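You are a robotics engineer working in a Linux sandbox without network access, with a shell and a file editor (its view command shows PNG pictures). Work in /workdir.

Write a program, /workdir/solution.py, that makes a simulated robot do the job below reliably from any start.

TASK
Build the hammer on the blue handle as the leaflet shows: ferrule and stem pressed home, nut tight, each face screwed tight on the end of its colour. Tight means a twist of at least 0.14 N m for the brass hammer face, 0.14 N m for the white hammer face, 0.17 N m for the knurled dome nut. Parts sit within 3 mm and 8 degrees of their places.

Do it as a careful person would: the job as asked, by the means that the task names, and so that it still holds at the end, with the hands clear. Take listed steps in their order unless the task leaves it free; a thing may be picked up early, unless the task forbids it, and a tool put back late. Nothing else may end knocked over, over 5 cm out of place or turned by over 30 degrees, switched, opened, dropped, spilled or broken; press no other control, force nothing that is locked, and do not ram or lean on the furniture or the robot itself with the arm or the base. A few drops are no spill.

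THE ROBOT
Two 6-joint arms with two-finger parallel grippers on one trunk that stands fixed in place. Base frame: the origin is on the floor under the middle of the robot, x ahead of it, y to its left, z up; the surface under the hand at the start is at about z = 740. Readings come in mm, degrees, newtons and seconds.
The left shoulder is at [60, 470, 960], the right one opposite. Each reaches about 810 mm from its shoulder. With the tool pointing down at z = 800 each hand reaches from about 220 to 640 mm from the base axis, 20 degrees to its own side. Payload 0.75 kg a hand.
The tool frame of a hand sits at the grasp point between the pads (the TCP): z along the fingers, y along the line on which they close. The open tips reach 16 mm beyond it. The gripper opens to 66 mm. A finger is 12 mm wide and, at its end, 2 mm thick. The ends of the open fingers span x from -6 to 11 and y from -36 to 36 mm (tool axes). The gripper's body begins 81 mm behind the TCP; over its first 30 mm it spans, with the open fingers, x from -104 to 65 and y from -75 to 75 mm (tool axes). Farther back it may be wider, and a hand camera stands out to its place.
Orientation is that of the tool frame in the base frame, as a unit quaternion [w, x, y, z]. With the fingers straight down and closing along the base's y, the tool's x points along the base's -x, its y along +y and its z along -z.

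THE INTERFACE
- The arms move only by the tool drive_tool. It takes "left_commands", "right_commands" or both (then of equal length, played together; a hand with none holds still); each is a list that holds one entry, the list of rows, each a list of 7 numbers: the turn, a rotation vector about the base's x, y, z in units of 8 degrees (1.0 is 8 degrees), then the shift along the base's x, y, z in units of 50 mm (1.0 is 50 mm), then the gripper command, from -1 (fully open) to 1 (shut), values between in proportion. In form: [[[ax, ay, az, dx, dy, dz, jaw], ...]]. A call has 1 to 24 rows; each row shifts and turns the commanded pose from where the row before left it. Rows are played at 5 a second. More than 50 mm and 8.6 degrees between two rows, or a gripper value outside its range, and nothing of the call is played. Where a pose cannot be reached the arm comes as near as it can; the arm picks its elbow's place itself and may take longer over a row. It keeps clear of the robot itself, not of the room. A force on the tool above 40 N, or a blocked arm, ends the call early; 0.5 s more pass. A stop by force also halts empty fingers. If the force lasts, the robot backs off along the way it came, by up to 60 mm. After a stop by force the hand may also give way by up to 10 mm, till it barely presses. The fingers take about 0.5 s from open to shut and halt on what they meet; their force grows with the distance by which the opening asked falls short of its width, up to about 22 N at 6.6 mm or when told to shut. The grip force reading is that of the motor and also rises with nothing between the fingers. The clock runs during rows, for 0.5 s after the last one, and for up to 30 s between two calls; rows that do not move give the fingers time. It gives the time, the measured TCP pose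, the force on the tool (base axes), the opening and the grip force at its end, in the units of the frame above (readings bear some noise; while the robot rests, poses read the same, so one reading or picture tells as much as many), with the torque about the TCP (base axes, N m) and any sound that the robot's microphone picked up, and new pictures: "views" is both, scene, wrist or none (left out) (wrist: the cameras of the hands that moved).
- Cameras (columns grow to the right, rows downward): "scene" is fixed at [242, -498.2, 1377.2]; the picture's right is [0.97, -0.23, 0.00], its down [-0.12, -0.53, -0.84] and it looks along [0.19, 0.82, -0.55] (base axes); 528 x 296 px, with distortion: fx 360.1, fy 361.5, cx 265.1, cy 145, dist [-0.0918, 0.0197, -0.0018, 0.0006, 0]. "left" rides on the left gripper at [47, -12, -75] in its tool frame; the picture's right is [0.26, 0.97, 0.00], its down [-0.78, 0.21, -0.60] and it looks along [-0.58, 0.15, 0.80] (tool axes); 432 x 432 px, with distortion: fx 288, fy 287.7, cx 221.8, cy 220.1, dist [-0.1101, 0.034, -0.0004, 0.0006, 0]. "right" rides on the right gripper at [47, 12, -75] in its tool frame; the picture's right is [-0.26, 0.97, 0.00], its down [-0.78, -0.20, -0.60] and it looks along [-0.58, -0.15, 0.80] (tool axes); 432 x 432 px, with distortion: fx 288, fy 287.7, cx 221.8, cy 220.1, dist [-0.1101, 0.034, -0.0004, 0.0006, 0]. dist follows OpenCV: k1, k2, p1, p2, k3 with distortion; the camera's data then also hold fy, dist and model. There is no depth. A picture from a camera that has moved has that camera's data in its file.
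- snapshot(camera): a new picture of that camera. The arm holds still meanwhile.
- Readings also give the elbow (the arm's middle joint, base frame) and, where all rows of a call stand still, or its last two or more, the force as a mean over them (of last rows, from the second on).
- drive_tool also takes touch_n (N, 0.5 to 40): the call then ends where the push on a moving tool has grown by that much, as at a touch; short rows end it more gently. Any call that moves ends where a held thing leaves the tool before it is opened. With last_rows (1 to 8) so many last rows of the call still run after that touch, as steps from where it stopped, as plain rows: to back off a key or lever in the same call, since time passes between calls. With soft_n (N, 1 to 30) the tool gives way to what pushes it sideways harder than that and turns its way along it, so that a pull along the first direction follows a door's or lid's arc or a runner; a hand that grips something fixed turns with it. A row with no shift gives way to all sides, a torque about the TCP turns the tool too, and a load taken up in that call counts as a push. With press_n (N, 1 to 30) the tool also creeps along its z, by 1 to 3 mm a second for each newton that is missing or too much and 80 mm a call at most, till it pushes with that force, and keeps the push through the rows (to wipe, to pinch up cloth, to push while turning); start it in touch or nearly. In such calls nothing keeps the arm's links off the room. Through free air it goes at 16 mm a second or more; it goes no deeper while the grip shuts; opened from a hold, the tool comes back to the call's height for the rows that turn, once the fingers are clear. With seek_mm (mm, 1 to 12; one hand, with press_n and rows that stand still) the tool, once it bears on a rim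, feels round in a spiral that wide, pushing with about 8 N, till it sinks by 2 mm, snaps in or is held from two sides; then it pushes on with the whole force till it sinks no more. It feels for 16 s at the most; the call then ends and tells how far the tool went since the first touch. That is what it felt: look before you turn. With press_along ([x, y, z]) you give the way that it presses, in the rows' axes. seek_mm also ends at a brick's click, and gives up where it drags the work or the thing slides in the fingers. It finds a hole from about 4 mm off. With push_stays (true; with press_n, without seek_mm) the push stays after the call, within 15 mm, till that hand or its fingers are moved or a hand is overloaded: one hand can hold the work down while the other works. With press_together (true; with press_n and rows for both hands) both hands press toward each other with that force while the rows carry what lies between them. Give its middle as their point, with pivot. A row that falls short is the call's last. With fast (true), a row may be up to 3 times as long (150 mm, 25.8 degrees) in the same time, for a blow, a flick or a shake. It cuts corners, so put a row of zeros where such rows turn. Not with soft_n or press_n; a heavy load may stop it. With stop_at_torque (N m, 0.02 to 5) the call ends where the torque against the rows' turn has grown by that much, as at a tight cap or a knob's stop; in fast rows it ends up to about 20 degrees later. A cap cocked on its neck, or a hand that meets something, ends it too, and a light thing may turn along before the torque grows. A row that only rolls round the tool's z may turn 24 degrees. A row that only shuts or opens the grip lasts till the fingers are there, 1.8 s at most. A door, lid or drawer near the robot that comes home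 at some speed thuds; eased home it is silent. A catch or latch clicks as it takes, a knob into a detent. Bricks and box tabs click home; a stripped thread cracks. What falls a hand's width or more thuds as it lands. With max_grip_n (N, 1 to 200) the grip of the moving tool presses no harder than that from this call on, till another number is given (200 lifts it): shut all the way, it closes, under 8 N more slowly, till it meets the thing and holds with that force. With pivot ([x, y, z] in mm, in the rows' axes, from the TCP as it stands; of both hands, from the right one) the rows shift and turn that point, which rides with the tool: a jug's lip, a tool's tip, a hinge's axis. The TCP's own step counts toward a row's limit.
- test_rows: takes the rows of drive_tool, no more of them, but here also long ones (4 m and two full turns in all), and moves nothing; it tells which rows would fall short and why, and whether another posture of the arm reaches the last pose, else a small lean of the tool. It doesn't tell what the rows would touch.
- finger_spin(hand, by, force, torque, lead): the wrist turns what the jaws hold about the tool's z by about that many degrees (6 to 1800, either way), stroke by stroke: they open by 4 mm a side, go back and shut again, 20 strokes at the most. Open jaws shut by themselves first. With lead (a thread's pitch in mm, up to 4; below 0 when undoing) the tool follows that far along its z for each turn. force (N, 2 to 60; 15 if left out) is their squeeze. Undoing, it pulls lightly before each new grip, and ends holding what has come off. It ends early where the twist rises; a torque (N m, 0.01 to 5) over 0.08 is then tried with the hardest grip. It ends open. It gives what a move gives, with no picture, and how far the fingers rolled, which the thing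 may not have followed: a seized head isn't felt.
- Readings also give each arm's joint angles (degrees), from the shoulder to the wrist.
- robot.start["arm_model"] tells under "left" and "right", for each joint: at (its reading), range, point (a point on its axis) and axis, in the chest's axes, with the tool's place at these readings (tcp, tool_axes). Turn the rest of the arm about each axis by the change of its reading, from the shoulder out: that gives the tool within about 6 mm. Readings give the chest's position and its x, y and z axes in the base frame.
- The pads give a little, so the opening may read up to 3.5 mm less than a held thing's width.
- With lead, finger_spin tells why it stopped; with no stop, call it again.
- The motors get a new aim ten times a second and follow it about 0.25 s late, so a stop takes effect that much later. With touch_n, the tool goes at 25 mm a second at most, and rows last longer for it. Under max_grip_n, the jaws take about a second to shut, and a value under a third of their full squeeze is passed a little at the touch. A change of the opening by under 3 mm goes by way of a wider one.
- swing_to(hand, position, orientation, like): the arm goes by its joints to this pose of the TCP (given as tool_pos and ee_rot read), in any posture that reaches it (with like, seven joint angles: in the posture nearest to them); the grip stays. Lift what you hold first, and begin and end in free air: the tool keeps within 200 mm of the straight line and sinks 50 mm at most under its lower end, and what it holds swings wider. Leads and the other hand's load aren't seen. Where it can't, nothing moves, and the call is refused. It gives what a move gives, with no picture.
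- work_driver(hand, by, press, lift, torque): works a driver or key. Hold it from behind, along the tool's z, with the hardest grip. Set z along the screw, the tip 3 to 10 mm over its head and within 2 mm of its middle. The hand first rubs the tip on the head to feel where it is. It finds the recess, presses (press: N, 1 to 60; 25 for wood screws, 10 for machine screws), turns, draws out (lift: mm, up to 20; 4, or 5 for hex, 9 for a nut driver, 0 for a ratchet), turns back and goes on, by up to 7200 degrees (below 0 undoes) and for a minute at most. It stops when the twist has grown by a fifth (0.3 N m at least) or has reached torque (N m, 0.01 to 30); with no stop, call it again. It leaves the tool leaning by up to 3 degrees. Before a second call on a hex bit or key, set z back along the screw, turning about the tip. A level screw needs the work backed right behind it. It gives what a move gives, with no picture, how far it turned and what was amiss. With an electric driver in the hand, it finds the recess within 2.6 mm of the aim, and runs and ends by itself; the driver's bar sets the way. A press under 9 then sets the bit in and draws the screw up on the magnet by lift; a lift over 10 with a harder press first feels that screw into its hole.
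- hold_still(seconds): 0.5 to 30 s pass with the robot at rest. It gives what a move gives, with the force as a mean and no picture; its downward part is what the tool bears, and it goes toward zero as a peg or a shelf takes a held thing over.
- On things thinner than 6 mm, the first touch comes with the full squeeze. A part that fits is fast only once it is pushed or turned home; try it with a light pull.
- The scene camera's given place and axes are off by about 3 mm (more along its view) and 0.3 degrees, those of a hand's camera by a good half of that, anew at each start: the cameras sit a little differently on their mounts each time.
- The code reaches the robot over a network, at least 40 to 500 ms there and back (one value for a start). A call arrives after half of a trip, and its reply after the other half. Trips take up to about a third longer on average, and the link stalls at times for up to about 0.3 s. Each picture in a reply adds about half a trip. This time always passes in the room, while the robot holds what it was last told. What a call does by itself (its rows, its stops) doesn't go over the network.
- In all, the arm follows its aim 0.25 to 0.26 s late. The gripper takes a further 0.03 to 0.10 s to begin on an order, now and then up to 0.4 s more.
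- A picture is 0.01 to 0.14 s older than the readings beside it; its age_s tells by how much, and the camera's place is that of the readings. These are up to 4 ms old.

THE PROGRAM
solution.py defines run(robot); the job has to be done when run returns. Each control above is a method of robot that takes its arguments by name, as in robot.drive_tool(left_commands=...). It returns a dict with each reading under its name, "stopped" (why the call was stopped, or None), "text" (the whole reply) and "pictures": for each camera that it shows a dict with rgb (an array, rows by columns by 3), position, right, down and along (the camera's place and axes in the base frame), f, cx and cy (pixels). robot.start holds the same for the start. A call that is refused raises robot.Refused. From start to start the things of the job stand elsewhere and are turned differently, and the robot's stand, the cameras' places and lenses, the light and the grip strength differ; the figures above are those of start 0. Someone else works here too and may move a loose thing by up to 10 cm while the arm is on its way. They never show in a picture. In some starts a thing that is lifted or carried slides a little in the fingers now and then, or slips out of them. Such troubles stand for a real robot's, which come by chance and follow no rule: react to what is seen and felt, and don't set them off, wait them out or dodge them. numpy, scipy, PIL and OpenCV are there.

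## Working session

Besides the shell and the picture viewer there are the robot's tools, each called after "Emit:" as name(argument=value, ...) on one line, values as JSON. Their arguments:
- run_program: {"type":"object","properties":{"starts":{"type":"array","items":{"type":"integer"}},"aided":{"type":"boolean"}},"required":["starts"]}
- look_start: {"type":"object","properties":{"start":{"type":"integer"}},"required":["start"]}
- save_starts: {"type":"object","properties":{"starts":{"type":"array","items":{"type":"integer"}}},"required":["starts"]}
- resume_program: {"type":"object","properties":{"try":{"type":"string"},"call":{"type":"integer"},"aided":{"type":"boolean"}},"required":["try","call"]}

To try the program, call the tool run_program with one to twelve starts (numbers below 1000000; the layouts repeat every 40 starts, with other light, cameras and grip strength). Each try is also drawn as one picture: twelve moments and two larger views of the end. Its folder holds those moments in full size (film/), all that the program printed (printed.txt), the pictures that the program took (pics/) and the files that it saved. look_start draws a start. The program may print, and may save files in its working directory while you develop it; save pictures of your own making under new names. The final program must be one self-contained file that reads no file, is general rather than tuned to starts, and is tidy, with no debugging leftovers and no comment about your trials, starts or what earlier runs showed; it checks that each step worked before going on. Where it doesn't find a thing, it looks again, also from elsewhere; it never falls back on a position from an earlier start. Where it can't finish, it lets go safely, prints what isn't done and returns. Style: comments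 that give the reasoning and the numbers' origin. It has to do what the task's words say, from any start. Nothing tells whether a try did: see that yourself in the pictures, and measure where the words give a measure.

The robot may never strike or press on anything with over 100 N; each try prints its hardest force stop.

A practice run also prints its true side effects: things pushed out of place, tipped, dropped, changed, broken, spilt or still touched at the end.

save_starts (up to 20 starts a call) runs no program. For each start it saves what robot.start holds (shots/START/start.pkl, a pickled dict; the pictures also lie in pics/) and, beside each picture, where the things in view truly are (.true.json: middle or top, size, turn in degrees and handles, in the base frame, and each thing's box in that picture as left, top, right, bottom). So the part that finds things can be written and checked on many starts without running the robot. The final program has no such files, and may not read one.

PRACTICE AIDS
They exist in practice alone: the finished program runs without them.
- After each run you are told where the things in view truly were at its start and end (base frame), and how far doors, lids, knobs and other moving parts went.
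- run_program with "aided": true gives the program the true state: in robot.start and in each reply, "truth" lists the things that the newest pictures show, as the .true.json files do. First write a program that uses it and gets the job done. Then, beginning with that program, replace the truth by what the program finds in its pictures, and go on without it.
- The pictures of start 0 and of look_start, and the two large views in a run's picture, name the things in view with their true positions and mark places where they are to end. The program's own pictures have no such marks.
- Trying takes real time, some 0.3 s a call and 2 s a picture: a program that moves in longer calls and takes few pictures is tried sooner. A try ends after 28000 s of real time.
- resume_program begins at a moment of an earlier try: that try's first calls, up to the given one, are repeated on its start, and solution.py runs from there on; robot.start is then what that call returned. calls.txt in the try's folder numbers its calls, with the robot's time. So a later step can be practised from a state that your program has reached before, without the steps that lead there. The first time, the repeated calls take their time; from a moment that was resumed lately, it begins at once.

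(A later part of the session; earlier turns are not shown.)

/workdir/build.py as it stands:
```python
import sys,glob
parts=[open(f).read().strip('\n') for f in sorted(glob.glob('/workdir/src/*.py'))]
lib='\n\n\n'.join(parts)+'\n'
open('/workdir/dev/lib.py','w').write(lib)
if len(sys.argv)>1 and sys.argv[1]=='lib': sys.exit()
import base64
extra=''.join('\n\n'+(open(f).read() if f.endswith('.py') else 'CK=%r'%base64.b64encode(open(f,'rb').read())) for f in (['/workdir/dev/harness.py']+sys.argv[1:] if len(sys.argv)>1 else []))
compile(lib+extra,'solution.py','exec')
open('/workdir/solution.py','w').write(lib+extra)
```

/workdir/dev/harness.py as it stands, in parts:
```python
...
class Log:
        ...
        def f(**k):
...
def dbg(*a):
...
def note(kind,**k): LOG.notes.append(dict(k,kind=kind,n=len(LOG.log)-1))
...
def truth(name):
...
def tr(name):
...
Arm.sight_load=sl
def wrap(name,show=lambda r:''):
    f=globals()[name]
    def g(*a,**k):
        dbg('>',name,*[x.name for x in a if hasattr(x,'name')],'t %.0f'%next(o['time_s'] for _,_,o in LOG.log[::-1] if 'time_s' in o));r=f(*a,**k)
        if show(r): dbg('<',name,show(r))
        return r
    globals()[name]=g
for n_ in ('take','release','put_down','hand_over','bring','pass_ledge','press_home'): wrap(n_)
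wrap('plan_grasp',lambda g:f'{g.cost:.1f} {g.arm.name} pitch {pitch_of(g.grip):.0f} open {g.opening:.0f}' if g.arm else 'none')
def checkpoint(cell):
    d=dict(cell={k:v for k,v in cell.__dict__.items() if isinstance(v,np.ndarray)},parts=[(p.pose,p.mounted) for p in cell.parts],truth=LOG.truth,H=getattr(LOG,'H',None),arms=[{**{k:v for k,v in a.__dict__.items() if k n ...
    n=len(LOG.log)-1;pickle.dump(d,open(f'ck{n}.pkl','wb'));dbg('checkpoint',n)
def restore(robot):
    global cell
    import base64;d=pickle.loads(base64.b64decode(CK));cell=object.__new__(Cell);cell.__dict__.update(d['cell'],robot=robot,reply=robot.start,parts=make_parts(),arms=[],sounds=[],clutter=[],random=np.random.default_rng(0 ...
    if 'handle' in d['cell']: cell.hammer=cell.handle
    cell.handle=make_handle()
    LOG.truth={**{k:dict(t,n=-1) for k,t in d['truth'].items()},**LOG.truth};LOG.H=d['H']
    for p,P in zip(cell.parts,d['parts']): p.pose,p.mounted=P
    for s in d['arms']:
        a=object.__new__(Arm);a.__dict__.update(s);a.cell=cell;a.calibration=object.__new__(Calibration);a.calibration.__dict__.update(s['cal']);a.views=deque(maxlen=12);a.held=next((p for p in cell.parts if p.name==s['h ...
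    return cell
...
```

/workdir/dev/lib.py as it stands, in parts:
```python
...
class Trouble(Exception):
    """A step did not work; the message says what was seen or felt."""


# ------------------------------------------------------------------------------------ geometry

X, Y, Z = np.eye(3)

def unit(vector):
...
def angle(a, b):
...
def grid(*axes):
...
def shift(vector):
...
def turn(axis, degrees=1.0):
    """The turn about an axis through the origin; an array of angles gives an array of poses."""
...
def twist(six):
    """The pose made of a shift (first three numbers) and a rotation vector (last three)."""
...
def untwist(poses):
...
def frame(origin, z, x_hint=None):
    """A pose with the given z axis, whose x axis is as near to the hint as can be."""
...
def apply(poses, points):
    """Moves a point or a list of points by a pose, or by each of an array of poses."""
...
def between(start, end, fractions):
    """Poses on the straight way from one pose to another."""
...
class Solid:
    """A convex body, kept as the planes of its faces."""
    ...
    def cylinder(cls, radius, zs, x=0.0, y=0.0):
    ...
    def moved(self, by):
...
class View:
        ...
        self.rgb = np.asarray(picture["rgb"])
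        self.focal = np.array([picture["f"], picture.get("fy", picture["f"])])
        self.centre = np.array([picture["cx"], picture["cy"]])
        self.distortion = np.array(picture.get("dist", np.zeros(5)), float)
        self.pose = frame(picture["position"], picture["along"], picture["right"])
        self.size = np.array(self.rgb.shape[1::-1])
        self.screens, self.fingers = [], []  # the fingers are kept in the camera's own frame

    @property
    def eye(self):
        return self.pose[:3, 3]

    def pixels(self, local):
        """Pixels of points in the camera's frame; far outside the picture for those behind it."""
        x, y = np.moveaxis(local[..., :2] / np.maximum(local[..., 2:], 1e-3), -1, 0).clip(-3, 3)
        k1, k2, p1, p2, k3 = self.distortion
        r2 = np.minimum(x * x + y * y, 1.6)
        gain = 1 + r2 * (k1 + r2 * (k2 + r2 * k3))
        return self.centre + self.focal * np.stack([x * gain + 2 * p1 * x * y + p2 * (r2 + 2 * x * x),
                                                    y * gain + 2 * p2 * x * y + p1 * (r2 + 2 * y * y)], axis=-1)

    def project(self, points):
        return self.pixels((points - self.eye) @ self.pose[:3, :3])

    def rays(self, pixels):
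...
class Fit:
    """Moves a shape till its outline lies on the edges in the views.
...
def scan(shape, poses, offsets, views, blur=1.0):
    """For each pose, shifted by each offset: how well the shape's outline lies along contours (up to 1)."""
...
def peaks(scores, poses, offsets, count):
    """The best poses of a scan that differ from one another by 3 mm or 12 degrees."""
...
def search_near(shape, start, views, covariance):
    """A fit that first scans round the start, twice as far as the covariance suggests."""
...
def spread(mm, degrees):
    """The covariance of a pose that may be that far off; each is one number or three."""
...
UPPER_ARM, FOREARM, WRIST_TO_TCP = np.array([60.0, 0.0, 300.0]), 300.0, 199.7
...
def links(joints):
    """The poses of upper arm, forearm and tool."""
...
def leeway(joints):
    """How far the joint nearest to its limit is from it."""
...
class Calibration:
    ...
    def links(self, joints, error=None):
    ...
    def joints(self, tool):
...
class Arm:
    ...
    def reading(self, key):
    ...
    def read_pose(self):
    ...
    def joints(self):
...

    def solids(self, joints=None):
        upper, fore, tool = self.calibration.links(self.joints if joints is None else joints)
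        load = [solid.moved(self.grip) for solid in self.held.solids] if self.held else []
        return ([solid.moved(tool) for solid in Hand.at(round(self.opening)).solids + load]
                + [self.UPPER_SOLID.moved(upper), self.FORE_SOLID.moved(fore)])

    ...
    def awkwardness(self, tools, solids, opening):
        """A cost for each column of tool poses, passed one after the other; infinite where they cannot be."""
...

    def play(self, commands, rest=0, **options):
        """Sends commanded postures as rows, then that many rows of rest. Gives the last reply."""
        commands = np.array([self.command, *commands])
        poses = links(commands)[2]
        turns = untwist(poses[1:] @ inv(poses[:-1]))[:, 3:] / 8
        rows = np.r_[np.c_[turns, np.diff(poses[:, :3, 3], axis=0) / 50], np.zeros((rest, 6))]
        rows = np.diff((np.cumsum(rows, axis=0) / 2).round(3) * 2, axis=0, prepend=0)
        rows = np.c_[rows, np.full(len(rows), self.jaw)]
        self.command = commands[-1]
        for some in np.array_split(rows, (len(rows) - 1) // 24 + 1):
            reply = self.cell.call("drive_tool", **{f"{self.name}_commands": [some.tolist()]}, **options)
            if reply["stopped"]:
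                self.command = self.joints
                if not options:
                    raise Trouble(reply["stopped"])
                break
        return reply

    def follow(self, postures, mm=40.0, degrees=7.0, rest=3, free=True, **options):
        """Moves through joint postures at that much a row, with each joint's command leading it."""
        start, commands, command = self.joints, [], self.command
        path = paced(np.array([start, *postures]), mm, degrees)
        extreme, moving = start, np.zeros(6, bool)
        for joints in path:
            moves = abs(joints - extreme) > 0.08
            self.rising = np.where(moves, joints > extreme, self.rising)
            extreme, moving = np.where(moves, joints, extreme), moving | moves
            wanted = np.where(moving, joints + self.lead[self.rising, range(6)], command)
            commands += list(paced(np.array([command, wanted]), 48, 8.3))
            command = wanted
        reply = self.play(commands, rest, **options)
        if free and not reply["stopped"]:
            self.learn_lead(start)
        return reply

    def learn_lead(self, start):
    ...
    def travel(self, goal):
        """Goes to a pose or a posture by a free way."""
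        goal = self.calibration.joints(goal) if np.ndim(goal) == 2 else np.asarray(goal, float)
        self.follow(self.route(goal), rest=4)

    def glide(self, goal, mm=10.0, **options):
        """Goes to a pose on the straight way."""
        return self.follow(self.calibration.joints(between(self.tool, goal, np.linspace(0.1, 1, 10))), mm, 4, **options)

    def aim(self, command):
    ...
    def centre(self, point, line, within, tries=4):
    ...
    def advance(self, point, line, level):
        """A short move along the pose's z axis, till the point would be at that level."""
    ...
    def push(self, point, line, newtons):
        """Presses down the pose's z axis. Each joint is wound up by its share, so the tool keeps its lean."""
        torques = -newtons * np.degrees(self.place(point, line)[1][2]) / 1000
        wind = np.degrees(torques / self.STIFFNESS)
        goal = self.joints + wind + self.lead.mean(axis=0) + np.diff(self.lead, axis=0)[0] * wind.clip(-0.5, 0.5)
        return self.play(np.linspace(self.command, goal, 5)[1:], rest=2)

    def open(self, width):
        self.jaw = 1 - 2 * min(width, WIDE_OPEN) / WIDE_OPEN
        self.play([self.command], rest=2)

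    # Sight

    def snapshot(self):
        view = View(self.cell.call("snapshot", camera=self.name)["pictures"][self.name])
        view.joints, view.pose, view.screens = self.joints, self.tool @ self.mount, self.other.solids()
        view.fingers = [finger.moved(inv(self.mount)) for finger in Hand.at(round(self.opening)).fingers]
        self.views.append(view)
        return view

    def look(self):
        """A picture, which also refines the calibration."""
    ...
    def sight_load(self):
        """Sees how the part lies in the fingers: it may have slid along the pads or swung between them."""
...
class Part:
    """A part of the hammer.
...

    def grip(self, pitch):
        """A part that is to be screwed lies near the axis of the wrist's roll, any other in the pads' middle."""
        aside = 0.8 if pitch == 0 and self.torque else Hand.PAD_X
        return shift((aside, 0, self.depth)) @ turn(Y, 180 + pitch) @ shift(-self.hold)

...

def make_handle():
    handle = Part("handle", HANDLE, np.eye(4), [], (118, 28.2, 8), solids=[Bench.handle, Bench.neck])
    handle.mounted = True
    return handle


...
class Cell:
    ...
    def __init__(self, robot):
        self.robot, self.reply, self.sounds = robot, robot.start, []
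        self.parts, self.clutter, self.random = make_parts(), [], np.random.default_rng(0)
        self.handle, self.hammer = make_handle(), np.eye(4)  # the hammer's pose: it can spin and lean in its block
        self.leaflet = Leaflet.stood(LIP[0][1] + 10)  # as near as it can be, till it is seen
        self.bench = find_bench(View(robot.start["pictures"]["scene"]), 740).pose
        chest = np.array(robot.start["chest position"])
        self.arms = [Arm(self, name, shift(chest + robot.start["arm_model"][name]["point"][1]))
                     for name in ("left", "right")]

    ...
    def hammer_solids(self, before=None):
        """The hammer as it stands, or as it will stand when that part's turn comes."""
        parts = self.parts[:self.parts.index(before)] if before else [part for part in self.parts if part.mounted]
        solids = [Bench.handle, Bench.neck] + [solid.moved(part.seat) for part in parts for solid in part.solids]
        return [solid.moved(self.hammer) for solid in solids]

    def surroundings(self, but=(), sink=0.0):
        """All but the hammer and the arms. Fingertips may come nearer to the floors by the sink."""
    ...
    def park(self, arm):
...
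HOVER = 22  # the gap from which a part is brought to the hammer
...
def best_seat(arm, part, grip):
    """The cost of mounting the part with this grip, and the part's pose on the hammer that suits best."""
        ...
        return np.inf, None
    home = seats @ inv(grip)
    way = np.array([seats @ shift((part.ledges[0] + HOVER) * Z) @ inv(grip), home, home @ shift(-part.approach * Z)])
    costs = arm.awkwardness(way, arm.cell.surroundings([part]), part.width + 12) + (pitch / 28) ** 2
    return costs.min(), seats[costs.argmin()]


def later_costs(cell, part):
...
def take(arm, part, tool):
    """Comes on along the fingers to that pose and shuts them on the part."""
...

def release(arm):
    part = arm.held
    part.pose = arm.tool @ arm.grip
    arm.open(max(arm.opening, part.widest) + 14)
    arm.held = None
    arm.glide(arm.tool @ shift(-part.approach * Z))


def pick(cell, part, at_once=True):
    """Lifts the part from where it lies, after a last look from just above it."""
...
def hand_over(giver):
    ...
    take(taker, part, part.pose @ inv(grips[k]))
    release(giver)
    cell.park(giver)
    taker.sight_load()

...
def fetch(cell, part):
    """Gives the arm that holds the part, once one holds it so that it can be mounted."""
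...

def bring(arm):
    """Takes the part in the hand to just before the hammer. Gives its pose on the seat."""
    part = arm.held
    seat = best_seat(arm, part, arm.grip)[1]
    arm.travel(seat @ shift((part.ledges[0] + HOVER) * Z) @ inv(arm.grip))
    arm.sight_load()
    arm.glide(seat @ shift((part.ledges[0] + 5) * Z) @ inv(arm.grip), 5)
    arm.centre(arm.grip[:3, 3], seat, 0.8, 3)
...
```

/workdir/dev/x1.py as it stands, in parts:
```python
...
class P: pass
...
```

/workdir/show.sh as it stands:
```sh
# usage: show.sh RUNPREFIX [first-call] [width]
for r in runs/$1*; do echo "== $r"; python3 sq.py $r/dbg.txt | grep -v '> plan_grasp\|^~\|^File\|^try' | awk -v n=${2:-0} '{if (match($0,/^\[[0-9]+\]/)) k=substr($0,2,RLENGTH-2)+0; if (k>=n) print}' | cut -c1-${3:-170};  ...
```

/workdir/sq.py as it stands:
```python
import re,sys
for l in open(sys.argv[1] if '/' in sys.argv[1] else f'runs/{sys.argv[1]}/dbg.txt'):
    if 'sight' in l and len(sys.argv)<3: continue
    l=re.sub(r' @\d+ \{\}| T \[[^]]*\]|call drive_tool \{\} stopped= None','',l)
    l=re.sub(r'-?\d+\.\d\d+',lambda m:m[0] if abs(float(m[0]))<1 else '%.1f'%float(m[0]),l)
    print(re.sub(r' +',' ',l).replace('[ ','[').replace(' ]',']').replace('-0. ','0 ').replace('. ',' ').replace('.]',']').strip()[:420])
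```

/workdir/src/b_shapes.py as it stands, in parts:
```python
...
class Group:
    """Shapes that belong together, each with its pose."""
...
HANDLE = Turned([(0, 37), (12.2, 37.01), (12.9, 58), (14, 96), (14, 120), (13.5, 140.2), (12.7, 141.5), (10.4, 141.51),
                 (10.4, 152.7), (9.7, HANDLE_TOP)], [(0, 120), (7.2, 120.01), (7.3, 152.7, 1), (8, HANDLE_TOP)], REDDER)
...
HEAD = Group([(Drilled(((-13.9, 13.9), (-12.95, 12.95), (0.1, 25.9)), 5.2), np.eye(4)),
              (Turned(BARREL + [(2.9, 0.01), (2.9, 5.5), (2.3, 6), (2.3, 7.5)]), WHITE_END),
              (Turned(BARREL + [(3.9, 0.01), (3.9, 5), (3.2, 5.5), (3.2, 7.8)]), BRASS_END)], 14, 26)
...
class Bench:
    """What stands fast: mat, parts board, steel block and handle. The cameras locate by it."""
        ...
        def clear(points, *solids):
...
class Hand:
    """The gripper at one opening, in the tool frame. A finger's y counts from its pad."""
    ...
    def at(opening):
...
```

```bash
cd /workdir && python3 - <<'E'
from dev.ed import sub
sub('e','''    @property
    def other(self):''','''    @property
    def resistance(self):
        """The torque against a clockwise roll, the wrist's own friction included."""
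        return -self.reading("torque") @ self.read_pose[:3, 2]

    @property
    def other(self):''')
sub('e','''    def solids(self, joints=None):
        upper, fore, tool = self.calibration.links(self.joints if joints is None else joints)
        load = [solid.moved(self.grip) for solid in self.held.solids] if self.held else []
        return ([solid.moved(tool) for solid in Hand.at(round(self.opening)).solids + load]
''','''    @property
    def load(self):
        """The solids of the loose part in the hand, in the tool frame."""
        return [solid.moved(self.grip) for solid in self.held.solids] if self.held and not self.held.mounted else []

    def solids(self, joints=None):
        upper, fore, tool = self.calibration.links(self.joints if joints is None else joints)
        return ([solid.moved(tool) for solid in Hand.at(round(self.opening)).solids + self.load]
''')
sub('e','''    def play(self, commands, rest=0, **options):
        """Sends commanded postures as rows, then that many rows of rest. Gives the last reply."""''','''    def play(self, commands, rest=0):
        """Sends commanded postures as rows, then that many rows of rest."""''')
sub('e','''[some.tolist()]}, **options)
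            if reply["stopped"]:
                self.command = self.joints
                if not options:
                    raise Trouble(reply["stopped"])
                break
        return reply
''','''[some.tolist()]})
            if reply["stopped"]:
                self.command = self.joints
                raise Stopped(reply["stopped"])
''')
sub('e','rest=3, free=True, **options):','rest=3, free=True):')
sub('e','''        reply = self.play(commands, rest, **options)
        if free and not reply["stopped"]:
            self.learn_lead(start)
        return reply
''','''        self.play(commands, rest)
        if free:
            self.learn_lead(start)
''')
sub('e','''    def glide(self, goal, mm=10.0, **options):
        """Goes to a pose on the straight way."""
        return self.follow(self.calibration.joints(between(self.tool, goal, np.linspace(0.1, 1, 10))), mm, 4, **options)
''','''    def glide(self, goal, mm=10.0, free=True):
        """Goes to a pose on the straight way."""
        self.follow(self.calibration.joints(between(self.tool, goal, np.linspace(0.1, 1, 10))), mm, 4, free=free)

    def roll(self, degrees, rest=1):
        """Rolls the wrist alone. Rows that do nothing else may be 24 degrees long."""
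        self.play(np.linspace(self.command, self.command + degrees * np.eye(6)[5], int(abs(degrees) / 23) + 2)[1:], rest)
''')
sub('e','        return self.play(np.linspace(self.command, goal, 5)[1:], rest=2)','        self.play(np.linspace(self.command, goal, 5)[1:], rest=2)')
sub('e','''        """Goes to a pose or a posture by a free way."""
''','''        """Goes to a pose or a posture by a free way. If it has hold of the hammer, it lets go first."""
        if self.held and self.held.mounted:
            self.release()
''')
sub('e','''        self.play([self.command], rest=2)

''','''        self.play([self.command], rest=2)

    def release(self):
        """Lets go, and draws back along the fingers till they are clear."""
        part = self.held
        self.open(max(self.opening, part.widest) + 14)
        self.held = None
        self.glide(self.tool @ shift(-part.approach * Z))

''')
sub('a','''is seen or felt."""
''' if False else '''what was seen or felt."""
''','''what was seen or felt."""


class Stopped(Trouble):
    """The robot ended a move by itself."""
''')
sub('i','''def release(arm):
    part = arm.held
    part.pose = arm.tool @ arm.grip
    arm.open(max(arm.opening, part.widest) + 14)
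    arm.held = None
    arm.glide(arm.tool @ shift(-part.approach * Z))


''','')
sub('i','    release(arm)\n','    arm.release()\n');sub('i','    release(giver)\n','    giver.release()\n');sub('j','    release(arm)\n','    arm.release()\n')
sub('g','solid.moved(part.seat) for part in parts','solid.moved(part.place) for part in parts')
sub('f','''    def grip(self, pitch):''','''    @property
    def place(self):
        """Its pose on the handle, where it may still be a gap away from its seat."""
        return self.seat @ shift(self.gap * Z)

    def grip(self, pitch):''')
sub('f','''def make_handle():
    handle = Part("handle", HANDLE, np.eye(4), [], (118, 28.2, 8), solids=[Bench.handle, Bench.neck])
    handle.mounted = True
    return handle
''','''def make_holds():
    """The two places where a hand steadies the hammer from the side: its handle, and the flats of its head."""
    handle = Part("handle", HANDLE, np.eye(4), [], (112, 28, 8))
    flats = Part("head", HEAD, shift(190.7 * Z), [], (12, 28, Hand.TIP))
    for hold, rolls in ((handle, handle.rolls), (flats, turn(Z, [90, -90]))):
        hold.mounted, hold.approach = True, 70
        hold.grips = np.concatenate([hold.grip(side * pitch) @ rolls for side, pitch in grid((1, -1), range(70, 101, 10))])
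    return handle, flats
''')
sub('g','''        self.handle, self.hammer = make_handle(), np.eye(4)  # the hammer's pose: it can spin and lean in its block
''','''        self.handle, self.flats = make_holds()
        self.hammer = np.eye(4)  # its pose: it can spin and lean in its block
''')
sub('j','''def bring(arm):
    """Takes the part in the hand to just before the hammer. Gives its pose on the seat."""
    part = arm.held
    seat = best_seat(arm, part, arm.grip)[1]
    arm.travel(seat @ shift((part.ledges[0] + HOVER) * Z) @ inv(arm.grip))
    arm.sight_load()
''','''def sight_hammer(arm):
    """Sees how the hammer leans and how far it has spun in its block. Gives the picture."""
    cell, view = arm.cell, copy(arm.look())
    view.screens = view.screens + [solid.moved(arm.tool) for solid in arm.load]
    members = [(part.shape, part.place) for part in (cell.handle, *cell.parts) if part.mounted]
    poses = cell.hammer @ turn(Z, np.arange(-40, 41, 5) if HEAD in dict(members) else [0])
    offsets = grid(np.arange(-12, 12.1, 0.8), np.arange(-12, 12.1, 0.8), [0])
    starts = [cell.hammer, *peaks(scan(Group(members[-2:]), poses, offsets, [view]), poses, offsets, 4)]
    # It stands on the floor of its hole and leans about a point halfway up that hole.
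    fit = max((Fit(Group(members), turn(Z, untwist(start)[5]), [view], spread((0.4, 0.4, 0.05), (2, 2, 10)),
                   (4, 3, 2, 2), shift(20 * Z), first=start) for start in starts), key=lambda fit: fit.support)
    if fit.support > 0.35:
        cell.hammer = fit.pose
    view.fit = fit
    return view


def bring(arm):
    """Takes the part in the hand to just before the hammer. Gives its pose on the seat."""
    cell, part = arm.cell, arm.held
    seat = inv(cell.hammer) @ best_seat(arm, part, arm.grip)[1]
    arm.travel(cell.hammer @ seat @ shift((part.ledges[0] + HOVER) * Z) @ inv(arm.grip))
    arm.sight_load()
    if arm.other.held:
        sight_hammer(arm)
    seat = cell.hammer @ seat
''')
sub('i','''part.width + 12) + (pitch / 28) ** 2
''','''part.width + 12) + (pitch / 28) ** 2
    if part.torque:  # the wrist should have its whole roll ahead of it
        costs += (arm.calibration.joints(home)[:, 5] + 180) / 200
''')
sub('dev/harness.py',"""    if 'handle' in d['cell']: cell.hammer=cell.handle
    cell.handle=make_handle()
""","""    if 'handle' in d['cell']: cell.hammer=cell.handle
    cell.handle,cell.flats=make_holds()
""")
sub('dev/harness.py',"parts=[(p.pose,p.mounted) for p in cell.parts]","parts=[(p.pose,p.mounted,{k:getattr(p,k) for k in ('gap','done','seen') if hasattr(p,k)}) for p in cell.parts]")
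sub('dev/harness.py',"p.pose,p.mounted=P\n","p.pose,p.mounted=P[:2];p.__dict__.update(*P[2:])\n")
sub('dev/harness.py',"'held':a.held.name if a.held else None}","'held':'flats' if a.held is cell.flats else a.held.name if a.held else None}")
sub('dev/harness.py',"a.held=next((p for p in cell.parts if p.name==s['held']),None)","a.held={**{p.name:p for p in cell.parts},'handle':cell.handle,'flats':cell.flats}.get(s['held'])")
sub('dev/harness.py',"('take','release','put_down'","('take','steady','put_down'")
sub('dev/harness.py',"def wrap(name","""_sh=sight_hammer
def sight_hammer(a,*r):
    v=_sh(a,*r);f=v.fit;dbg('hammer',a.name[0],f.count,round(f.support,2),untwist(f.pose)[3:],apply(f.pose,203.7*Z),tr('head')[:32]);note('hammer',pose=f.pose,of=v.n,members=[(p.name,p.gap) for p in a.cell.parts if p.mounted]);return v
def wrap(name""")
E
cat > src/k_screwing.py <<'E'
# ------------------------------------------------------------------------------------ screwing
# The handle spins freely in its block, so one hand steadies the hammer while the other turns.

def spin_posture(arm, part):
    """The posture with the wrist's axis through the part, and its lean: as much as the arm's reach calls for."""
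    place = arm.cell.hammer @ part.place
    point, axis, leans = apply(place, part.hold), place[:3, 2], np.arange(0, 25, 0.5)
    hinge = unit(np.cross(axis, arm.calibration.shoulder[:3, 3] - point))
    tools = shift(point) @ turn(hinge, leans) @ frame(0 * Z, -axis) @ shift(-part.depth * Z)
    postures = arm.calibration.joints(tools @ twist(arm.calibration.error[12:])) * (1, 1, 1, 1, 1, 0)
    first = np.argmax(leeway(postures) > 0)
    return postures[first], leans[first]


def steady(arm, hold, part):
    """Takes hold of the hammer, clear of the room that the other hand sweeps as it turns the part."""
    cell, opening = arm.cell, hold.width + 24
    if arm.held is hold:
        return
    work = arm.other.calibration.tool(spin_posture(arm.other, part)[0])
    room = [Solid.cylinder(*size).moved(work) for size in ((55, (-70, -5)), (85, (-92, -68)), (118, (-170, -92)))]
    tools = cell.hammer @ hold.seat @ inv(hold.grips)
    costs = arm.awkwardness(np.array([tools @ shift(-back * Z) for back in (hold.approach, 30, 0)]),
                            cell.surroundings() + room, opening)
    if not np.isfinite(costs.min()):
        raise Trouble(f"the {arm.name} hand cannot get at the {hold.name}")
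    grip = hold.grips[costs.argmin()]
    arm.travel(tools[costs.argmin()] @ shift(-hold.approach * Z))
    arm.open(opening)
    sight_hammer(arm)
    hold.pose = cell.hammer @ hold.seat
    take(arm, hold, hold.pose @ inv(grip))


def sight_gap(arm, part):
    """Sees how far the part is from its seat."""
    view = sight_hammer(arm)
    fit = search_near(part.shape, arm.cell.hammer @ part.place, [view], spread((0.1, 0.1, 3), 0.1))
    if fit.support > 0.4:
        part.gap = max(part.gap + fit.move[2], 0)
    return fit


def regrip(arm, part, roll, aside=1.5):
    """Lets go of the part, rolls the wrist back to that angle, and grips it again where it is seen."""
    point = np.array([aside, 0, Hand.TIP])
    arm.open(part.width + 14)
    arm.centre(point, arm.cell.hammer @ part.seat, 2)
    arm.roll(roll - arm.command[5])
    fit = sight_gap(arm, part)
    seat, level = arm.cell.hammer @ part.seat, max(part.gap + 3, 4.5)
    posture = np.r_[spin_posture(arm, part)[0][:5], arm.joints[5]]
    if angle(arm.calibration.tool(posture)[:3, 2], arm.tool[:3, 2]) > 2.5:
        arm.follow([posture], 10, 4)
    for _ in range(3):
        if abs(arm.place(point, seat)[0][2] - level) > 1.5:
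            arm.advance(point, seat, level)
        arm.centre(point, seat, 0.9, 2)
    arm.open(0)
    return fit
E
cat > dev/xs.py <<'E'
def rel(a,p):
    "position of the part's foot by arm a, in the seat frame as carried by the holder"
    o=a.other;seat=o.tool@a.cell.REL
    return apply(inv(seat)@a.tool,a.grip[:3,3])
def tgap(p):
    d=truth(p.name)-truth('head');return norm(d)-(33 if 'face' in p.name else 22)
def T(a,p,t=''):
    a.snapshot();dbg(t,a.name[0],'w',a.opening,a.other.opening,'F',a.reading('ft_force'),'res %.3f'%a.resistance,'J6 %.0f'%a.joints[5],'foot',a.place(a.grip[:3,3],a.cell.seat)[0],'rel',rel(a,p),'TRUE',truth(p.name),truth('head'),'gap %.1f'%tgap(p),'tilt',LOG.truth[p.name]['tilt'])
E
cat > dev/x11.py <<'E'
def main(robot):
    cell=restore(robot);L,R=cell.arms;R.held=cell.flats;L.held=cell.parts[4];p=cell.parts[5]
    cell.park(L);cell.park(R);cell.hammer=turn(Z,untwist(cell.hammer)[5]);checkpoint(cell)
    a=fetch(cell,p)
    seat=best_seat(a,p,a.grip)[1]
    a.travel(seat@shift(50*Z)@inv(a.grip));sight_hammer(a)
    steady(a.other,cell.flats,p)
    seat=bring(a);foot=a.grip[:3,3];cell.seat=seat;cell.REL=inv(a.other.tool)@seat;checkpoint(cell)
    dbg(L.joints,R.joints)
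    T(a,p);a.advance(foot,seat,4);T(a,p,'adv');a.centre(foot,seat,0.8,2);T(a,p,'cen');a.other.snapshot()
    a.push(foot,seat,2);T(a,p,'push')
    a.roll(160-a.command[5]);T(a,p,'roll');checkpoint(cell)
    a.push(foot,seat,-3);T(a,p,'pull')
    a.push(foot,seat,0);T(a,p,'rest');a.other.snapshot()
E
python3 build.py runs/036_start13/ck26.pkl dev/xc.py dev/xs.py dev/x11.py; tail -3 runs/036_start13/calls.txt | cut -c1-100
```

```text
339 537.9 s snapshot
340 539.2 s drive_tool
341 539.3 s snapshot
```

Emit:
resume_program(try="036_start13", call=307, aided=true)

```text
start 13: the program ran to its end; ended at 643 s after 80 calls; force stops 0; side effects: hammer head is still touched; hammer face brass is still touched; picture: runs/037_start13/film.png
truly, at the start (base frame, mm): copper neck sleeve middle [499.0, 224.0, 771.0], turned 168.0 degrees; black hammer head middle [477.0, -30.0, 775.0], turned 108.0 degrees; hammer ferrule middle [354.0, 102.0, 760.0], turned -64.0 degrees; steel hammer stem middle [411.0, 300.0, 806.0], turned 119.0 degrees; knurled dome nut middle [317.0, 33.0, 763.0], turned -126.0 degrees; brass hammer face middle [443.0, 213.0, 763.0], turned 145.0 degrees; white hammer face middle [348.0, -59.0, 763.0], turned 50.0 degrees; drilled hammer handle middle [435.0, 105.0, 833.0], turned -90.0 degrees; orange tin lid middle [350.0, -198.0, 747.0], turned -90.0 degrees; orange tin lid middle [440.0, -198.0, 747.0], turned -90.0 degrees; steel holding block middle [435.0, 105.0, 772.0], turned -90.0 degrees; hammer parts board middle [425.0, 105.0, 761.0], turned -90.0 degrees; small wax tin middle [350.0, -285.0, 758.0], turned -90.0 degrees; yellow duster middle [393.0, 537.0, 761.0], its own corners [[438.0, 429.0, 741.0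], [432.0, 508.0, 741.0], [341.0, 626.0, 743.0], [391.0, 446.0, 750.0]], 19% lying open; small wax tin middle [440.0, -285.0, 758.0], turned -90.0 degrees; pink cloth middle [636.0, 484.0, 764.0], its own corners [[641.0, 591.0, 741.0], [630.0, 497.0, 741.0], [574.0, 446.0, 782.0], [620.0, 550.0, 751.0]], 23% lying open
truly, at the end (base frame, mm): copper neck sleeve middle [434.0, 106.0, 928.0], turned 154.0 degrees; black hammer head middle [434.0, 107.0, 958.0], turned -93.0 degrees; hammer ferrule middle [434.0, 106.0, 901.0], turned -67.0 degrees; steel hammer stem middle [434.0, 106.0, 929.0], turned -20.0 degrees; knurled dome nut middle [434.0, 106.0, 980.0], turned -102.0 degrees; brass hammer face middle [428.0, 71.0, 958.0], turned 168.0 degrees; white hammer face middle [347.0, -60.0, 763.0], turned 51.0 degrees; drilled hammer handle middle [434.0, 106.0, 834.0], turned -93.0 degrees; steel holding block middle [435.0, 106.0, 772.0], turned -90.0 degrees; hammer parts board middle [425.0, 105.0, 761.0], turned -90.0 degrees; hammer leaflet middle [684.0, 100.0, 875.0], turned -85.0 degrees; orange tin lid middle [440.0, -198.0, 747.0], turned -90.0 degrees; orange tin lid middle [350.0, -198.0, 747.0], turned -90.0 degrees; small wax tin middle [440.0, -285.0, 758.0], turned -90.0 degrees; brown polish stand middle [540.0, -306.0, 755.0], turned -90.0 degrees
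calls 81 real 151 cpu 5
```

```bash
cd /workdir && bash show.sh 037 0 230 | grep -v ' sight '
```

```text
== runs/037_start13
[2] left hand out of reach, approached as far as the arm can: row 2 (row 2: the arm is stretched; short by 8.0 mm and 1.0 degrees)
[7] checkpoint 7
[7] < plan_grasp 3.8 left pitch 0 open 46
[10] seen brass face [0.03 0.17 0.01 -0.05 -0.02 0] 0.5947711143743436
[10] > take left brass face t 539
[23] inhand left at [1.2 0.05 7.6] pitch 2.5 w 27.0 94 0.83 centre [14.8 100.3 30.5] tilt 3.4 TRUTH brass face [15 101 29] tilt 3 yaw 148.0
[23] > put_down left t 554
[26] inhand left at [1.3 0.03 7.5] pitch 2.4 w 27.0 96 0.78 centre [-96.6 -99.0 24.6] tilt 2.9 TRUTH brass face [-97 -100 24] tilt 4 yaw -1.0
[30] < plan_grasp 0.8 right pitch 0 open 46
[35] seen brass face [0.46 -0.45 0 0.03 0 -0] 0.7966875027775459
[35] > take right brass face t 583
[43] inhand right at [1.2 0.07 8.6] pitch 0.5 w 27.4 96 0.87 centre [-79.1 -138.4 51.0] tilt 1.4 TRUTH brass face [-79 -137 50] tilt 1 yaw 1.0
[45] hammer r 306 0.8 [-0.05 -0.05 -5.6] [-0.76 -0.17 203.9] TRUTH head [0 2 204] tilt
[45] > steady left head brass face t 600
[48] hammer l 573 0.62 [0.48 -0.17 -6.3] [-1.5 -0.92 203.8] TRUTH head [0 2 204] tilt
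[48] > take left head t 607
[58] > bring right t 622
[60] inhand right at [2.8 0.02 9.2] pitch 5.6 w 27.4 98 0.7 centre [-10.7 -63.1 197.1] tilt 95.6 TRUTH brass face [-10 -62 197] tilt 95 yaw -10.0
[61] hammer r 276 0.73 [-0.11 -0.01 -8.4] [-1.4 0.28 203.8] TRUTH head [0 2 204] tilt
[65] checkpoint 65
[65] [-22.7 31.7 92.8 -77.7 74.6 -59.1] [42.8 36.6 90.6 127.6 47.4 -133.7]
[66] r w 27.4 28.1 F [2.7 2.8 -4.1] res -0.021 J6 -134 foot [1.0 1.5 13.6] rel [1.0 1.5 13.6] TRUE [-7 -44 205] [0 2 204] gap 13.5 tilt 90
[68] adv r w 27.4 28.1 F [-9 -10.2 2.3] res 0.042 J6 -133 foot [0.82 -0.71 5.6] rel [0.16 -0.09 6.5] TRUE [-5 -37 203] [0 3 204] gap 7.3 tilt 89
[70] cen r w 27.4 28.1 F [-4.1 -6.7 2.8] res -0.018 J6 -133 foot [0.38 0.28 4.8] rel [-0.22 0.88 5.4] TRUE [-6 -36 204] [0 3 204] gap 6.5 tilt 89
[73] push r w 27.4 28.1 F [-0.4 -5.6 -2.6] res 0.044 J6 -133 foot [-0.06 0.42 4.3] rel [-0.31 0.78 4.4] TRUE [-6 -35 204] [0 2 204] gap 4.5 tilt 90
[75] roll r w 27.7 28.1 F [3.1 0.8 -2.3] res 0.207 J6 160 foot [-1.2 0.28 2.1] rel [0.01 -0.27 1.8] TRUE [-8 -34 204] [-1 2 204] gap 3.7 tilt 89
[75] checkpoint 75
[77] pull r w 27.7 28.1 F [4.7 8 -2.4] res -0.026 J6 160 foot [-0.58 -0.26 2.2] rel [0.22 -0.48 1.6] TRUE [-8 -34 204] [-1 2 204] gap 3.7 tilt 90
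[79] rest r w 27.4 28.1 F [2.9 2.9 -2] res 0.048 J6 160 foot [-0.13 -0.61 2.2] rel [-0.07 -0.39 1.7] TRUE [-7 -34 204] [-1 2 204] gap 3.5 tilt 90
```

```bash
cd /workdir && python3 - <<'E'
from dev.ed import sub
sub('d','''beyond reach the elbow comes out straight."""''','''beyond reach the elbow comes out just past its limit."""''')
sub('d','''    bend = np.arccos(np.clip((norm(wrist, axis=-1) ** 2 - length ** 2 - FOREARM ** 2) / (2 * length * FOREARM), -1, 1))''','''    bend = np.arccos(((norm(wrist, axis=-1) ** 2 - length ** 2 - FOREARM ** 2) / (2 * length * FOREARM)).clip(-1, 0.978))''')
E
cat > dev/x12.py <<'E'
def main(robot):
    cell=restore(robot);L,R=cell.arms;p=cell.parts[5];a=R
    p.mounted=True;p.gap=3.5
    for k in range(4):
        f=regrip(a,p,-160);dbg('seen gap',p.gap,f.support,f.count);T(a,p,'grip')
        if p.gap<1.6:
            checkpoint(cell)
            for j in range(10):
                a.roll(32,0);dbg('res',a.resistance,a.opening,a.reading('grasp_force'),a.place(12*Z,cell.hammer@p.seat)[0],LOG.truth[p.name]['yaw']);a.snapshot()
        else: a.roll(320)
        T(a,p,'roll')
E
python3 build.py runs/037_start13/ck75.pkl dev/xc.py dev/xs.py dev/x12.py
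```

```text
(no output)
```

Emit:
resume_program(try="037_start13", call=382, aided=true)

```text
start 13: the program ran to its end; ended at 688 s after 33 calls; force stops 0; side effects: hammer head is still touched; hammer face brass is still touched; picture: runs/038_start13/film.png
truly, at the start (base frame, mm): copper neck sleeve middle [499.0, 224.0, 771.0], turned 168.0 degrees; black hammer head middle [477.0, -30.0, 775.0], turned 108.0 degrees; hammer ferrule middle [354.0, 102.0, 760.0], turned -64.0 degrees; steel hammer stem middle [411.0, 300.0, 806.0], turned 119.0 degrees; knurled dome nut middle [317.0, 33.0, 763.0], turned -126.0 degrees; brass hammer face middle [443.0, 213.0, 763.0], turned 145.0 degrees; white hammer face middle [348.0, -59.0, 763.0], turned 50.0 degrees; drilled hammer handle middle [435.0, 105.0, 833.0], turned -90.0 degrees; orange tin lid middle [350.0, -198.0, 747.0], turned -90.0 degrees; orange tin lid middle [440.0, -198.0, 747.0], turned -90.0 degrees; steel holding block middle [435.0, 105.0, 772.0], turned -90.0 degrees; hammer parts board middle [425.0, 105.0, 761.0], turned -90.0 degrees; small wax tin middle [350.0, -285.0, 758.0], turned -90.0 degrees; yellow duster middle [393.0, 537.0, 761.0], its own corners [[438.0, 429.0, 741.0], [432.0, 508.0, 741.0], [341.0, 626.0, 743.0], [391.0, 446.0, 750.0]], 19% lying open; small wax tin middle [440.0, -285.0, 758.0], turned -90.0 degrees; pink cloth middle [636.0, 484.0, 764.0], its own corners [[641.0, 591.0, 741.0], [630.0, 497.0, 741.0], [574.0, 446.0, 782.0], [620.0, 550.0, 751.0]], 23% lying open
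truly, at the end (base frame, mm): copper neck sleeve middle [430.0, 103.0, 928.0], turned 153.0 degrees; black hammer head middle [430.0, 103.0, 958.0], turned 36.0 degrees; hammer ferrule middle [431.0, 104.0, 901.0], turned -69.0 degrees; steel hammer stem middle [430.0, 103.0, 929.0], turned -22.0 degrees; knurled dome nut middle [429.0, 103.0, 980.0], turned -103.0 degrees; brass hammer face middle [423.0, 71.0, 958.0], turned -12.0 degrees; white hammer face middle [347.0, -60.0, 763.0], turned 51.0 degrees; drilled hammer handle middle [432.0, 105.0, 834.0], turned -94.0 degrees; steel holding block middle [434.0, 106.0, 772.0], turned -90.0 degrees; hammer parts board middle [425.0, 105.0, 761.0], turned -90.0 degrees; hammer leaflet middle [684.0, 100.0, 875.0], turned -85.0 degrees; orange tin lid middle [440.0, -198.0, 747.0], turned -90.0 degrees; orange tin lid middle [350.0, -198.0, 747.0], turned -90.0 degrees; brown polish stand middle [540.0, -306.0, 755.0], turned -90.0 degrees
<run_path>.Stopped: stopped in row 15 (right hand): the held thing left the tool; the commanded pose is now the measured one
calls 34 real 110 cpu 3
```

```bash
cd /workdir && bash show.sh 038 0 200 | grep -v ' sight '
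```

```text
== runs/038_start13
[6] hammer r 353 0.77 [-0.36 -0.15 -10.2] [-2.3 -0.08 203.8] TRUTH head [-1 2 204] tilt
[9] seen gap 3.4 0.7083935641766085 115
[10] grip r w 27.4 28.1 F [-3.1 -0.1 3.9] res 0.109 J6 -159 foot [-1.7 0.07 6.0] rel [-1.4 0.18 5.5] TRUE [-8 -34 204] [-1 2 204] gap 3.7 tilt 90
[12] roll r w 27.4 28.1 F [3.4 3.3 1.5] res 0.173 J6 160 foot [-0.85 -0.17 5.6] rel [-0.34 -0.29 4.2] TRUE [-8 -34 204] [-1 1 204] gap 2.7 tilt 90
[15] hammer r 376 0.73 [-0.05 -0.09 -10.0] [-2.1 0.32 203.8] TRUTH head [-1 1 204] tilt
[20] seen gap 3.3 0.8316504215406353 112
[21] grip r w 27.0 28.1 F [-1.3 -3.8 2.7] res -0.032 J6 -158 foot [-1.5 0.46 3.9] rel [-1.0 0.38 2.7] TRUE [-7 -33 204] [-1 1 204] gap 1.5 tilt 90
[23] roll r w 27.0 27.7 F [-1.6 -1.6 -0.4] res 0.077 J6 161 foot [-0.49 0.13 3.2] rel [-0.22 0.15 2.0] TRUE [-7 -32 204] [-1 1 204] gap 0.5 tilt 90
[26] hammer r 375 0.66 [-0.16 -0.2 -9.7] [-1.7 1.9 203.7] TRUTH head [-1 1 204] tilt
[31] seen gap 3.3 0.838482582697601 114
[32] grip r w 27.0 27.7 F [0.9 0.7 0] res -0.119 J6 -159 foot [-1.0 -0.1 2.9] rel [-0.71 -0.23 1.6] TRUE [-7 -32 204] [-1 1 204] gap 0.5 tilt 90
[33] call drive_tool {} stopped= stopped in row 15 (right hand): the held thing left the tool; the commanded pose is now the measured one stopped in row 15 (right hand): the held thing left the tool; 
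[33] Traceback (most recent call last):
else: a.roll(320)
self.play(np.linspace(self.command, self.command + degrees * np.eye(6)[5], int(abs(degrees) / 23) + 2)[1:], rest)
raise Stopped(reply["stopped"])
<run_path>.Stopped: stopped in row 15 (right hand): the held thing left the tool; the commanded pose is now the measured one
```

```bash
cd /workdir && cat > dev/x12.py <<'E'
def main(robot):
    cell=restore(robot);L,R=cell.arms;p=cell.parts[5];a=R
    p.mounted=True;p.gap=0;a.command=a.joints+a.lead.mean(0)
    a.roll(60)
    for j in range(36):
        a.roll(6,0)
        if j%2: a.snapshot()
        dbg('res %.3f'%a.resistance,'%.0f'%a.joints[5],a.opening,a.reading('grasp_force'),apply(inv(a.tool),truth(p.name)) if j%2 else '',LOG.truth[p.name]['yaw'])
E
python3 build.py runs/037_start13/ck75.pkl dev/xc.py dev/xs.py dev/x12.py
```

```text
(no output)
```

Emit:
resume_program(try="038_start13", call=414, aided=true)

```text
start 13: the program ran to its end; ended at 717 s after 48 calls; force stops 0; side effects: hammer head is still touched; picture: runs/039_start13/film.png
truly, at the start (base frame, mm): copper neck sleeve middle [499.0, 224.0, 771.0], turned 168.0 degrees; black hammer head middle [477.0, -30.0, 775.0], turned 108.0 degrees; hammer ferrule middle [354.0, 102.0, 760.0], turned -64.0 degrees; steel hammer stem middle [411.0, 300.0, 806.0], turned 119.0 degrees; knurled dome nut middle [317.0, 33.0, 763.0], turned -126.0 degrees; brass hammer face middle [443.0, 213.0, 763.0], turned 145.0 degrees; white hammer face middle [348.0, -59.0, 763.0], turned 50.0 degrees; drilled hammer handle middle [435.0, 105.0, 833.0], turned -90.0 degrees; orange tin lid middle [350.0, -198.0, 747.0], turned -90.0 degrees; orange tin lid middle [440.0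, -198.0, 747.0], turned -90.0 degrees; steel holding block middle [435.0, 105.0, 772.0], turned -90.0 degrees; hammer parts board middle [425.0, 105.0, 761.0], turned -90.0 degrees; small wax tin middle [350.0, -285.0, 758.0], turned -90.0 degrees; yellow duster middle [393.0, 537.0, 761.0], its own corners [[438.0, 429.0, 741.0], [432.0, 508.0, 741.0], [341.0, 626.0, 743.0], [391.0, 446.0, 750.0]], 19% lying open; small wax tin middle [440.0, -285.0, 758.0], turned -90.0 degrees; pink cloth middle [636.0, 484.0, 764.0], its own corners [[641.0, 591.0, 741.0], [630.0, 497.0, 741.0], [574.0, 446.0, 782.0], [620.0, 550.0, 751.0]], 23% lying open
truly, at the end (base frame, mm): copper neck sleeve middle [431.0, 104.0, 928.0], turned 153.0 degrees; black hammer head middle [431.0, 104.0, 958.0], turned 46.0 degrees; hammer ferrule middle [432.0, 104.0, 901.0], turned -68.0 degrees; steel hammer stem middle [431.0, 104.0, 929.0], turned -21.0 degrees; knurled dome nut middle [431.0, 103.0, 980.0], turned -103.0 degrees; brass hammer face middle [425.0, 72.0, 958.0], turned -12.0 degrees; white hammer face middle [347.0, -60.0, 763.0], turned 51.0 degrees; drilled hammer handle middle [433.0, 105.0, 834.0], turned -94.0 degrees; steel holding block middle [434.0, 106.0, 772.0], turned -90.0 degrees; hammer parts board middle [425.0, 105.0, 761.0], turned -90.0 degrees; hammer leaflet middle [684.0, 100.0, 875.0], turned -85.0 degrees; orange tin lid middle [440.0, -198.0, 747.0], turned -90.0 degrees; orange tin lid middle [350.0, -198.0, 747.0], turned -90.0 degrees; small wax tin middle [440.0, -285.0, 758.0], turned -90.0 degrees; brown polish stand middle [540.0, -306.0, 755.0], turned -90.0 degrees
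<run_path>.Stopped: stopped in row 1 (right hand): the held thing left the tool; the commanded pose is now the measured one
calls 49 real 80 cpu 1
```

```bash
cd /workdir && bash show.sh 039 0 120 | grep -v ' sight '
```

```text
== runs/039_start13
[2] res 0.089 -93 27.0 30.6 170.0
[4] res 0.216 -88 27.0 31.4 [0.28 -0.88 12.2] 170.0
[5] res 0.138 -82 27.0 30.8 171.0
[7] res 0.192 -76 27.0 30.9 [0.37 -0.73 12.2] 171.0
[8] res 0.220 -70 27.0 30.9 173.0
[10] res 0.235 -64 27.0 30.9 [0.21 -0.6 12.2] -20.0
[11] res 0.204 -58 27.0 31.7 -12.0
[13] res 0.220 -52 27.0 31.0 [0.08 -0.58 12.2] -11.0
[14] res 0.231 -46 27.0 31.1 -11.0
[16] res 0.236 -40 27.0 31.1 [0.02 -0.4 12.2] -11.0
[17] res 0.211 -34 27.0 31.0 -11.0
[19] res 0.293 -28 27.0 31.2 [0.03 -0.22 12.1] -11.0
[20] res 0.324 -22 27.0 31.3 -10.0
[22] res 0.372 -17 27.0 30.9 [-0.04 -0.13 12.1] -10.0
[23] res 0.444 -11 27.0 31.1 -10.0
[25] res 0.412 -5 27.0 31.5 [-0.29 -0.01 12.0] -10.0
[26] res 0.454 1 27.4 30.9 -10.0
[28] res 0.382 7 27.4 30.9 [-0.59 0.01 11.8] -10.0
[29] res 0.249 14 27.4 31.0 -10.0
[31] res 0.436 19 27.0 30.2 [-0.67 0.09 11.8] -10.0
[32] res 0.511 25 27.0 31.0 -10.0
[34] res 0.474 31 27.4 30.6 [-2.0 0.6 11.6] -10.0
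[35] res 0.285 38 27.0 31.2 -10.0
[37] res 0.554 43 27.0 31.6 [-4.7 0.16 11.6] -10.0
[38] res 0.379 49 26.3 29.5 -10.0
[40] res 0.085 56 25.6 26.0 [-7.5 0.47 11.6] -10.0
[41] res 0.562 61 25.6 27.2 -10.0
[43] res 0.135 68 24.8 24.2 [-8.5 0.69 12.0] -10.0
[44] res 0.490 73 23.8 28.1 -11.0
[46] res 0.018 81 22.3 29.2 [-11.1 0.53 11.4] -11.0
[47] res 0.192 86 21.2 26.0 -11.0
[48] call drive_tool {} stopped= stopped in row 1 (right hand): the held thing left the tool; the commanded pose is now 
[48] Traceback (most recent call last):
a.roll(6,0)
self.play(np.linspace(self.command, self.command + degrees * np.eye(6)[5], int(abs(degrees) / 23) + 2)[1:], rest)
raise Stopped(reply["stopped"])
<run_path>.Stopped: stopped in row 1 (right hand): the held thing left the tool; the commanded pose is now the measured 
```

```bash
cd /workdir
cat > dev/x13.py <<'E'
def twirl(a,axis,deg):
    tools=axis@turn(Z,-np.arange(5,deg+1,5))@inv(axis)@a.tool
    q=a.calibration.joints(tools);ok=np.cumprod((leeway(q)>0)&(abs(np.diff(q,axis=0,prepend=[a.joints])).max(1)<30))>0
    dbg('twirl',deg*ok.mean())
    if ok.any(): return a.follow(q[ok],free=False)
def main(robot):
    cell=restore(robot);L,R=cell.arms;p=cell.parts[4];a=L
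    seat=bring(a);foot=a.grip[:3,3];cell.seat=seat;cell.REL=inv(a.other.tool)@seat
    T(a,p);a.advance(foot,seat,5);T(a,p,'adv');a.centre(foot,seat,0.8,2);T(a,p,'cen')
    twirl(a,seat,120);T(a,p,'roll')
    for up in (4,7,10,14):
        a.advance(foot,seat,8+up);T(a,p,'pull %d'%up)
    a.push(foot,seat,0);T(a,p,'rest')
E
python3 build.py runs/030_start23/ck207.pkl dev/xc.py dev/xs.py dev/x13.py
```

```text
(no output)
```

Emit:
resume_program(try="030_start23", call=207, aided=true)

```text
start 23: the program ran to its end; ended at 385 s after 23 calls; force stops 0; side effects: hammer handle is still touched; hammer nut is still touched; picture: runs/040_start23/film.png
truly, at the start (base frame, mm): copper neck sleeve middle [357.0, 197.0, 771.0], turned 178.0 degrees; black hammer head middle [527.0, -80.0, 775.0], turned 110.0 degrees; hammer ferrule middle [479.0, 139.0, 760.0], turned 161.0 degrees; steel hammer stem middle [577.0, 152.0, 806.0], turned -47.0 degrees; knurled dome nut middle [559.0, -141.0, 763.0], turned 115.0 degrees; brass hammer face middle [453.0, -87.0, 763.0], turned 100.0 degrees; white hammer face middle [370.0, 92.0, 763.0], turned 65.0 degrees; drilled hammer handle middle [485.0, 55.0, 833.0], turned -90.0 degrees; steel holding block middle [485.0, 55.0, 772.0], turned -90.0 degrees; hammer parts board middle [475.0, 55.0, 761.0], turned -90.0 degrees; orange tin lid middle [400.0, -248.0, 747.0], turned -90.0 degrees; yellow duster middle [442.0, 487.0, 761.0], its own corners [[488.0, 379.0, 741.0], [482.0, 458.0, 741.0], [391.0, 576.0, 743.0], [441.0, 396.0, 750.0]], 19% lying open; hammer leaflet middle [725.0, 46.0, 875.0], turned -93.0 degrees; orange tin lid middle [490.0, -248.0, 747.0], turned -90.0 degrees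; small wax tin middle [400.0, -335.0, 758.0], turned -90.0 degrees
truly, at the end (base frame, mm): copper neck sleeve middle [484.0, 58.0, 928.0], turned 65.0 degrees; black hammer head middle [484.0, 58.0, 958.0], turned -98.0 degrees; hammer ferrule middle [485.0, 57.0, 901.0], turned 176.0 degrees; steel hammer stem middle [485.0, 58.0, 929.0], turned -74.0 degrees; knurled dome nut middle [485.0, 58.0, 987.0], turned 81.0 degrees; brass hammer face middle [453.0, -87.0, 763.0], turned 100.0 degrees; white hammer face middle [370.0, 92.0, 763.0], turned 65.0 degrees; drilled hammer handle middle [485.0, 56.0, 834.0], turned -90.0 degrees; steel holding block middle [485.0, 55.0, 772.0], turned -90.0 degrees; hammer parts board middle [475.0, 55.0, 761.0], turned -90.0 degrees; hammer leaflet middle [725.0, 46.0, 875.0], turned -93.0 degrees; orange tin lid middle [490.0, -248.0, 747.0], turned -90.0 degrees; small wax tin middle [490.0, -335.0, 758.0], turned -90.0 degrees; small wax tin middle [400.0, -335.0, 758.0], turned -90.0 degrees; brown polish stand middle [590.0, -356.0, 755.0], turned -90.0 degrees; pink cloth middle [686.0, 434.0, 764.0], its own corners [[691.0, 541.0, 741.0], [680.0, 448.0, 741.0], [623.0, 396.0, 782.0], [669.0, 501.0, 751.0]], 23% lying open
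calls 24 real 39 cpu 2
```

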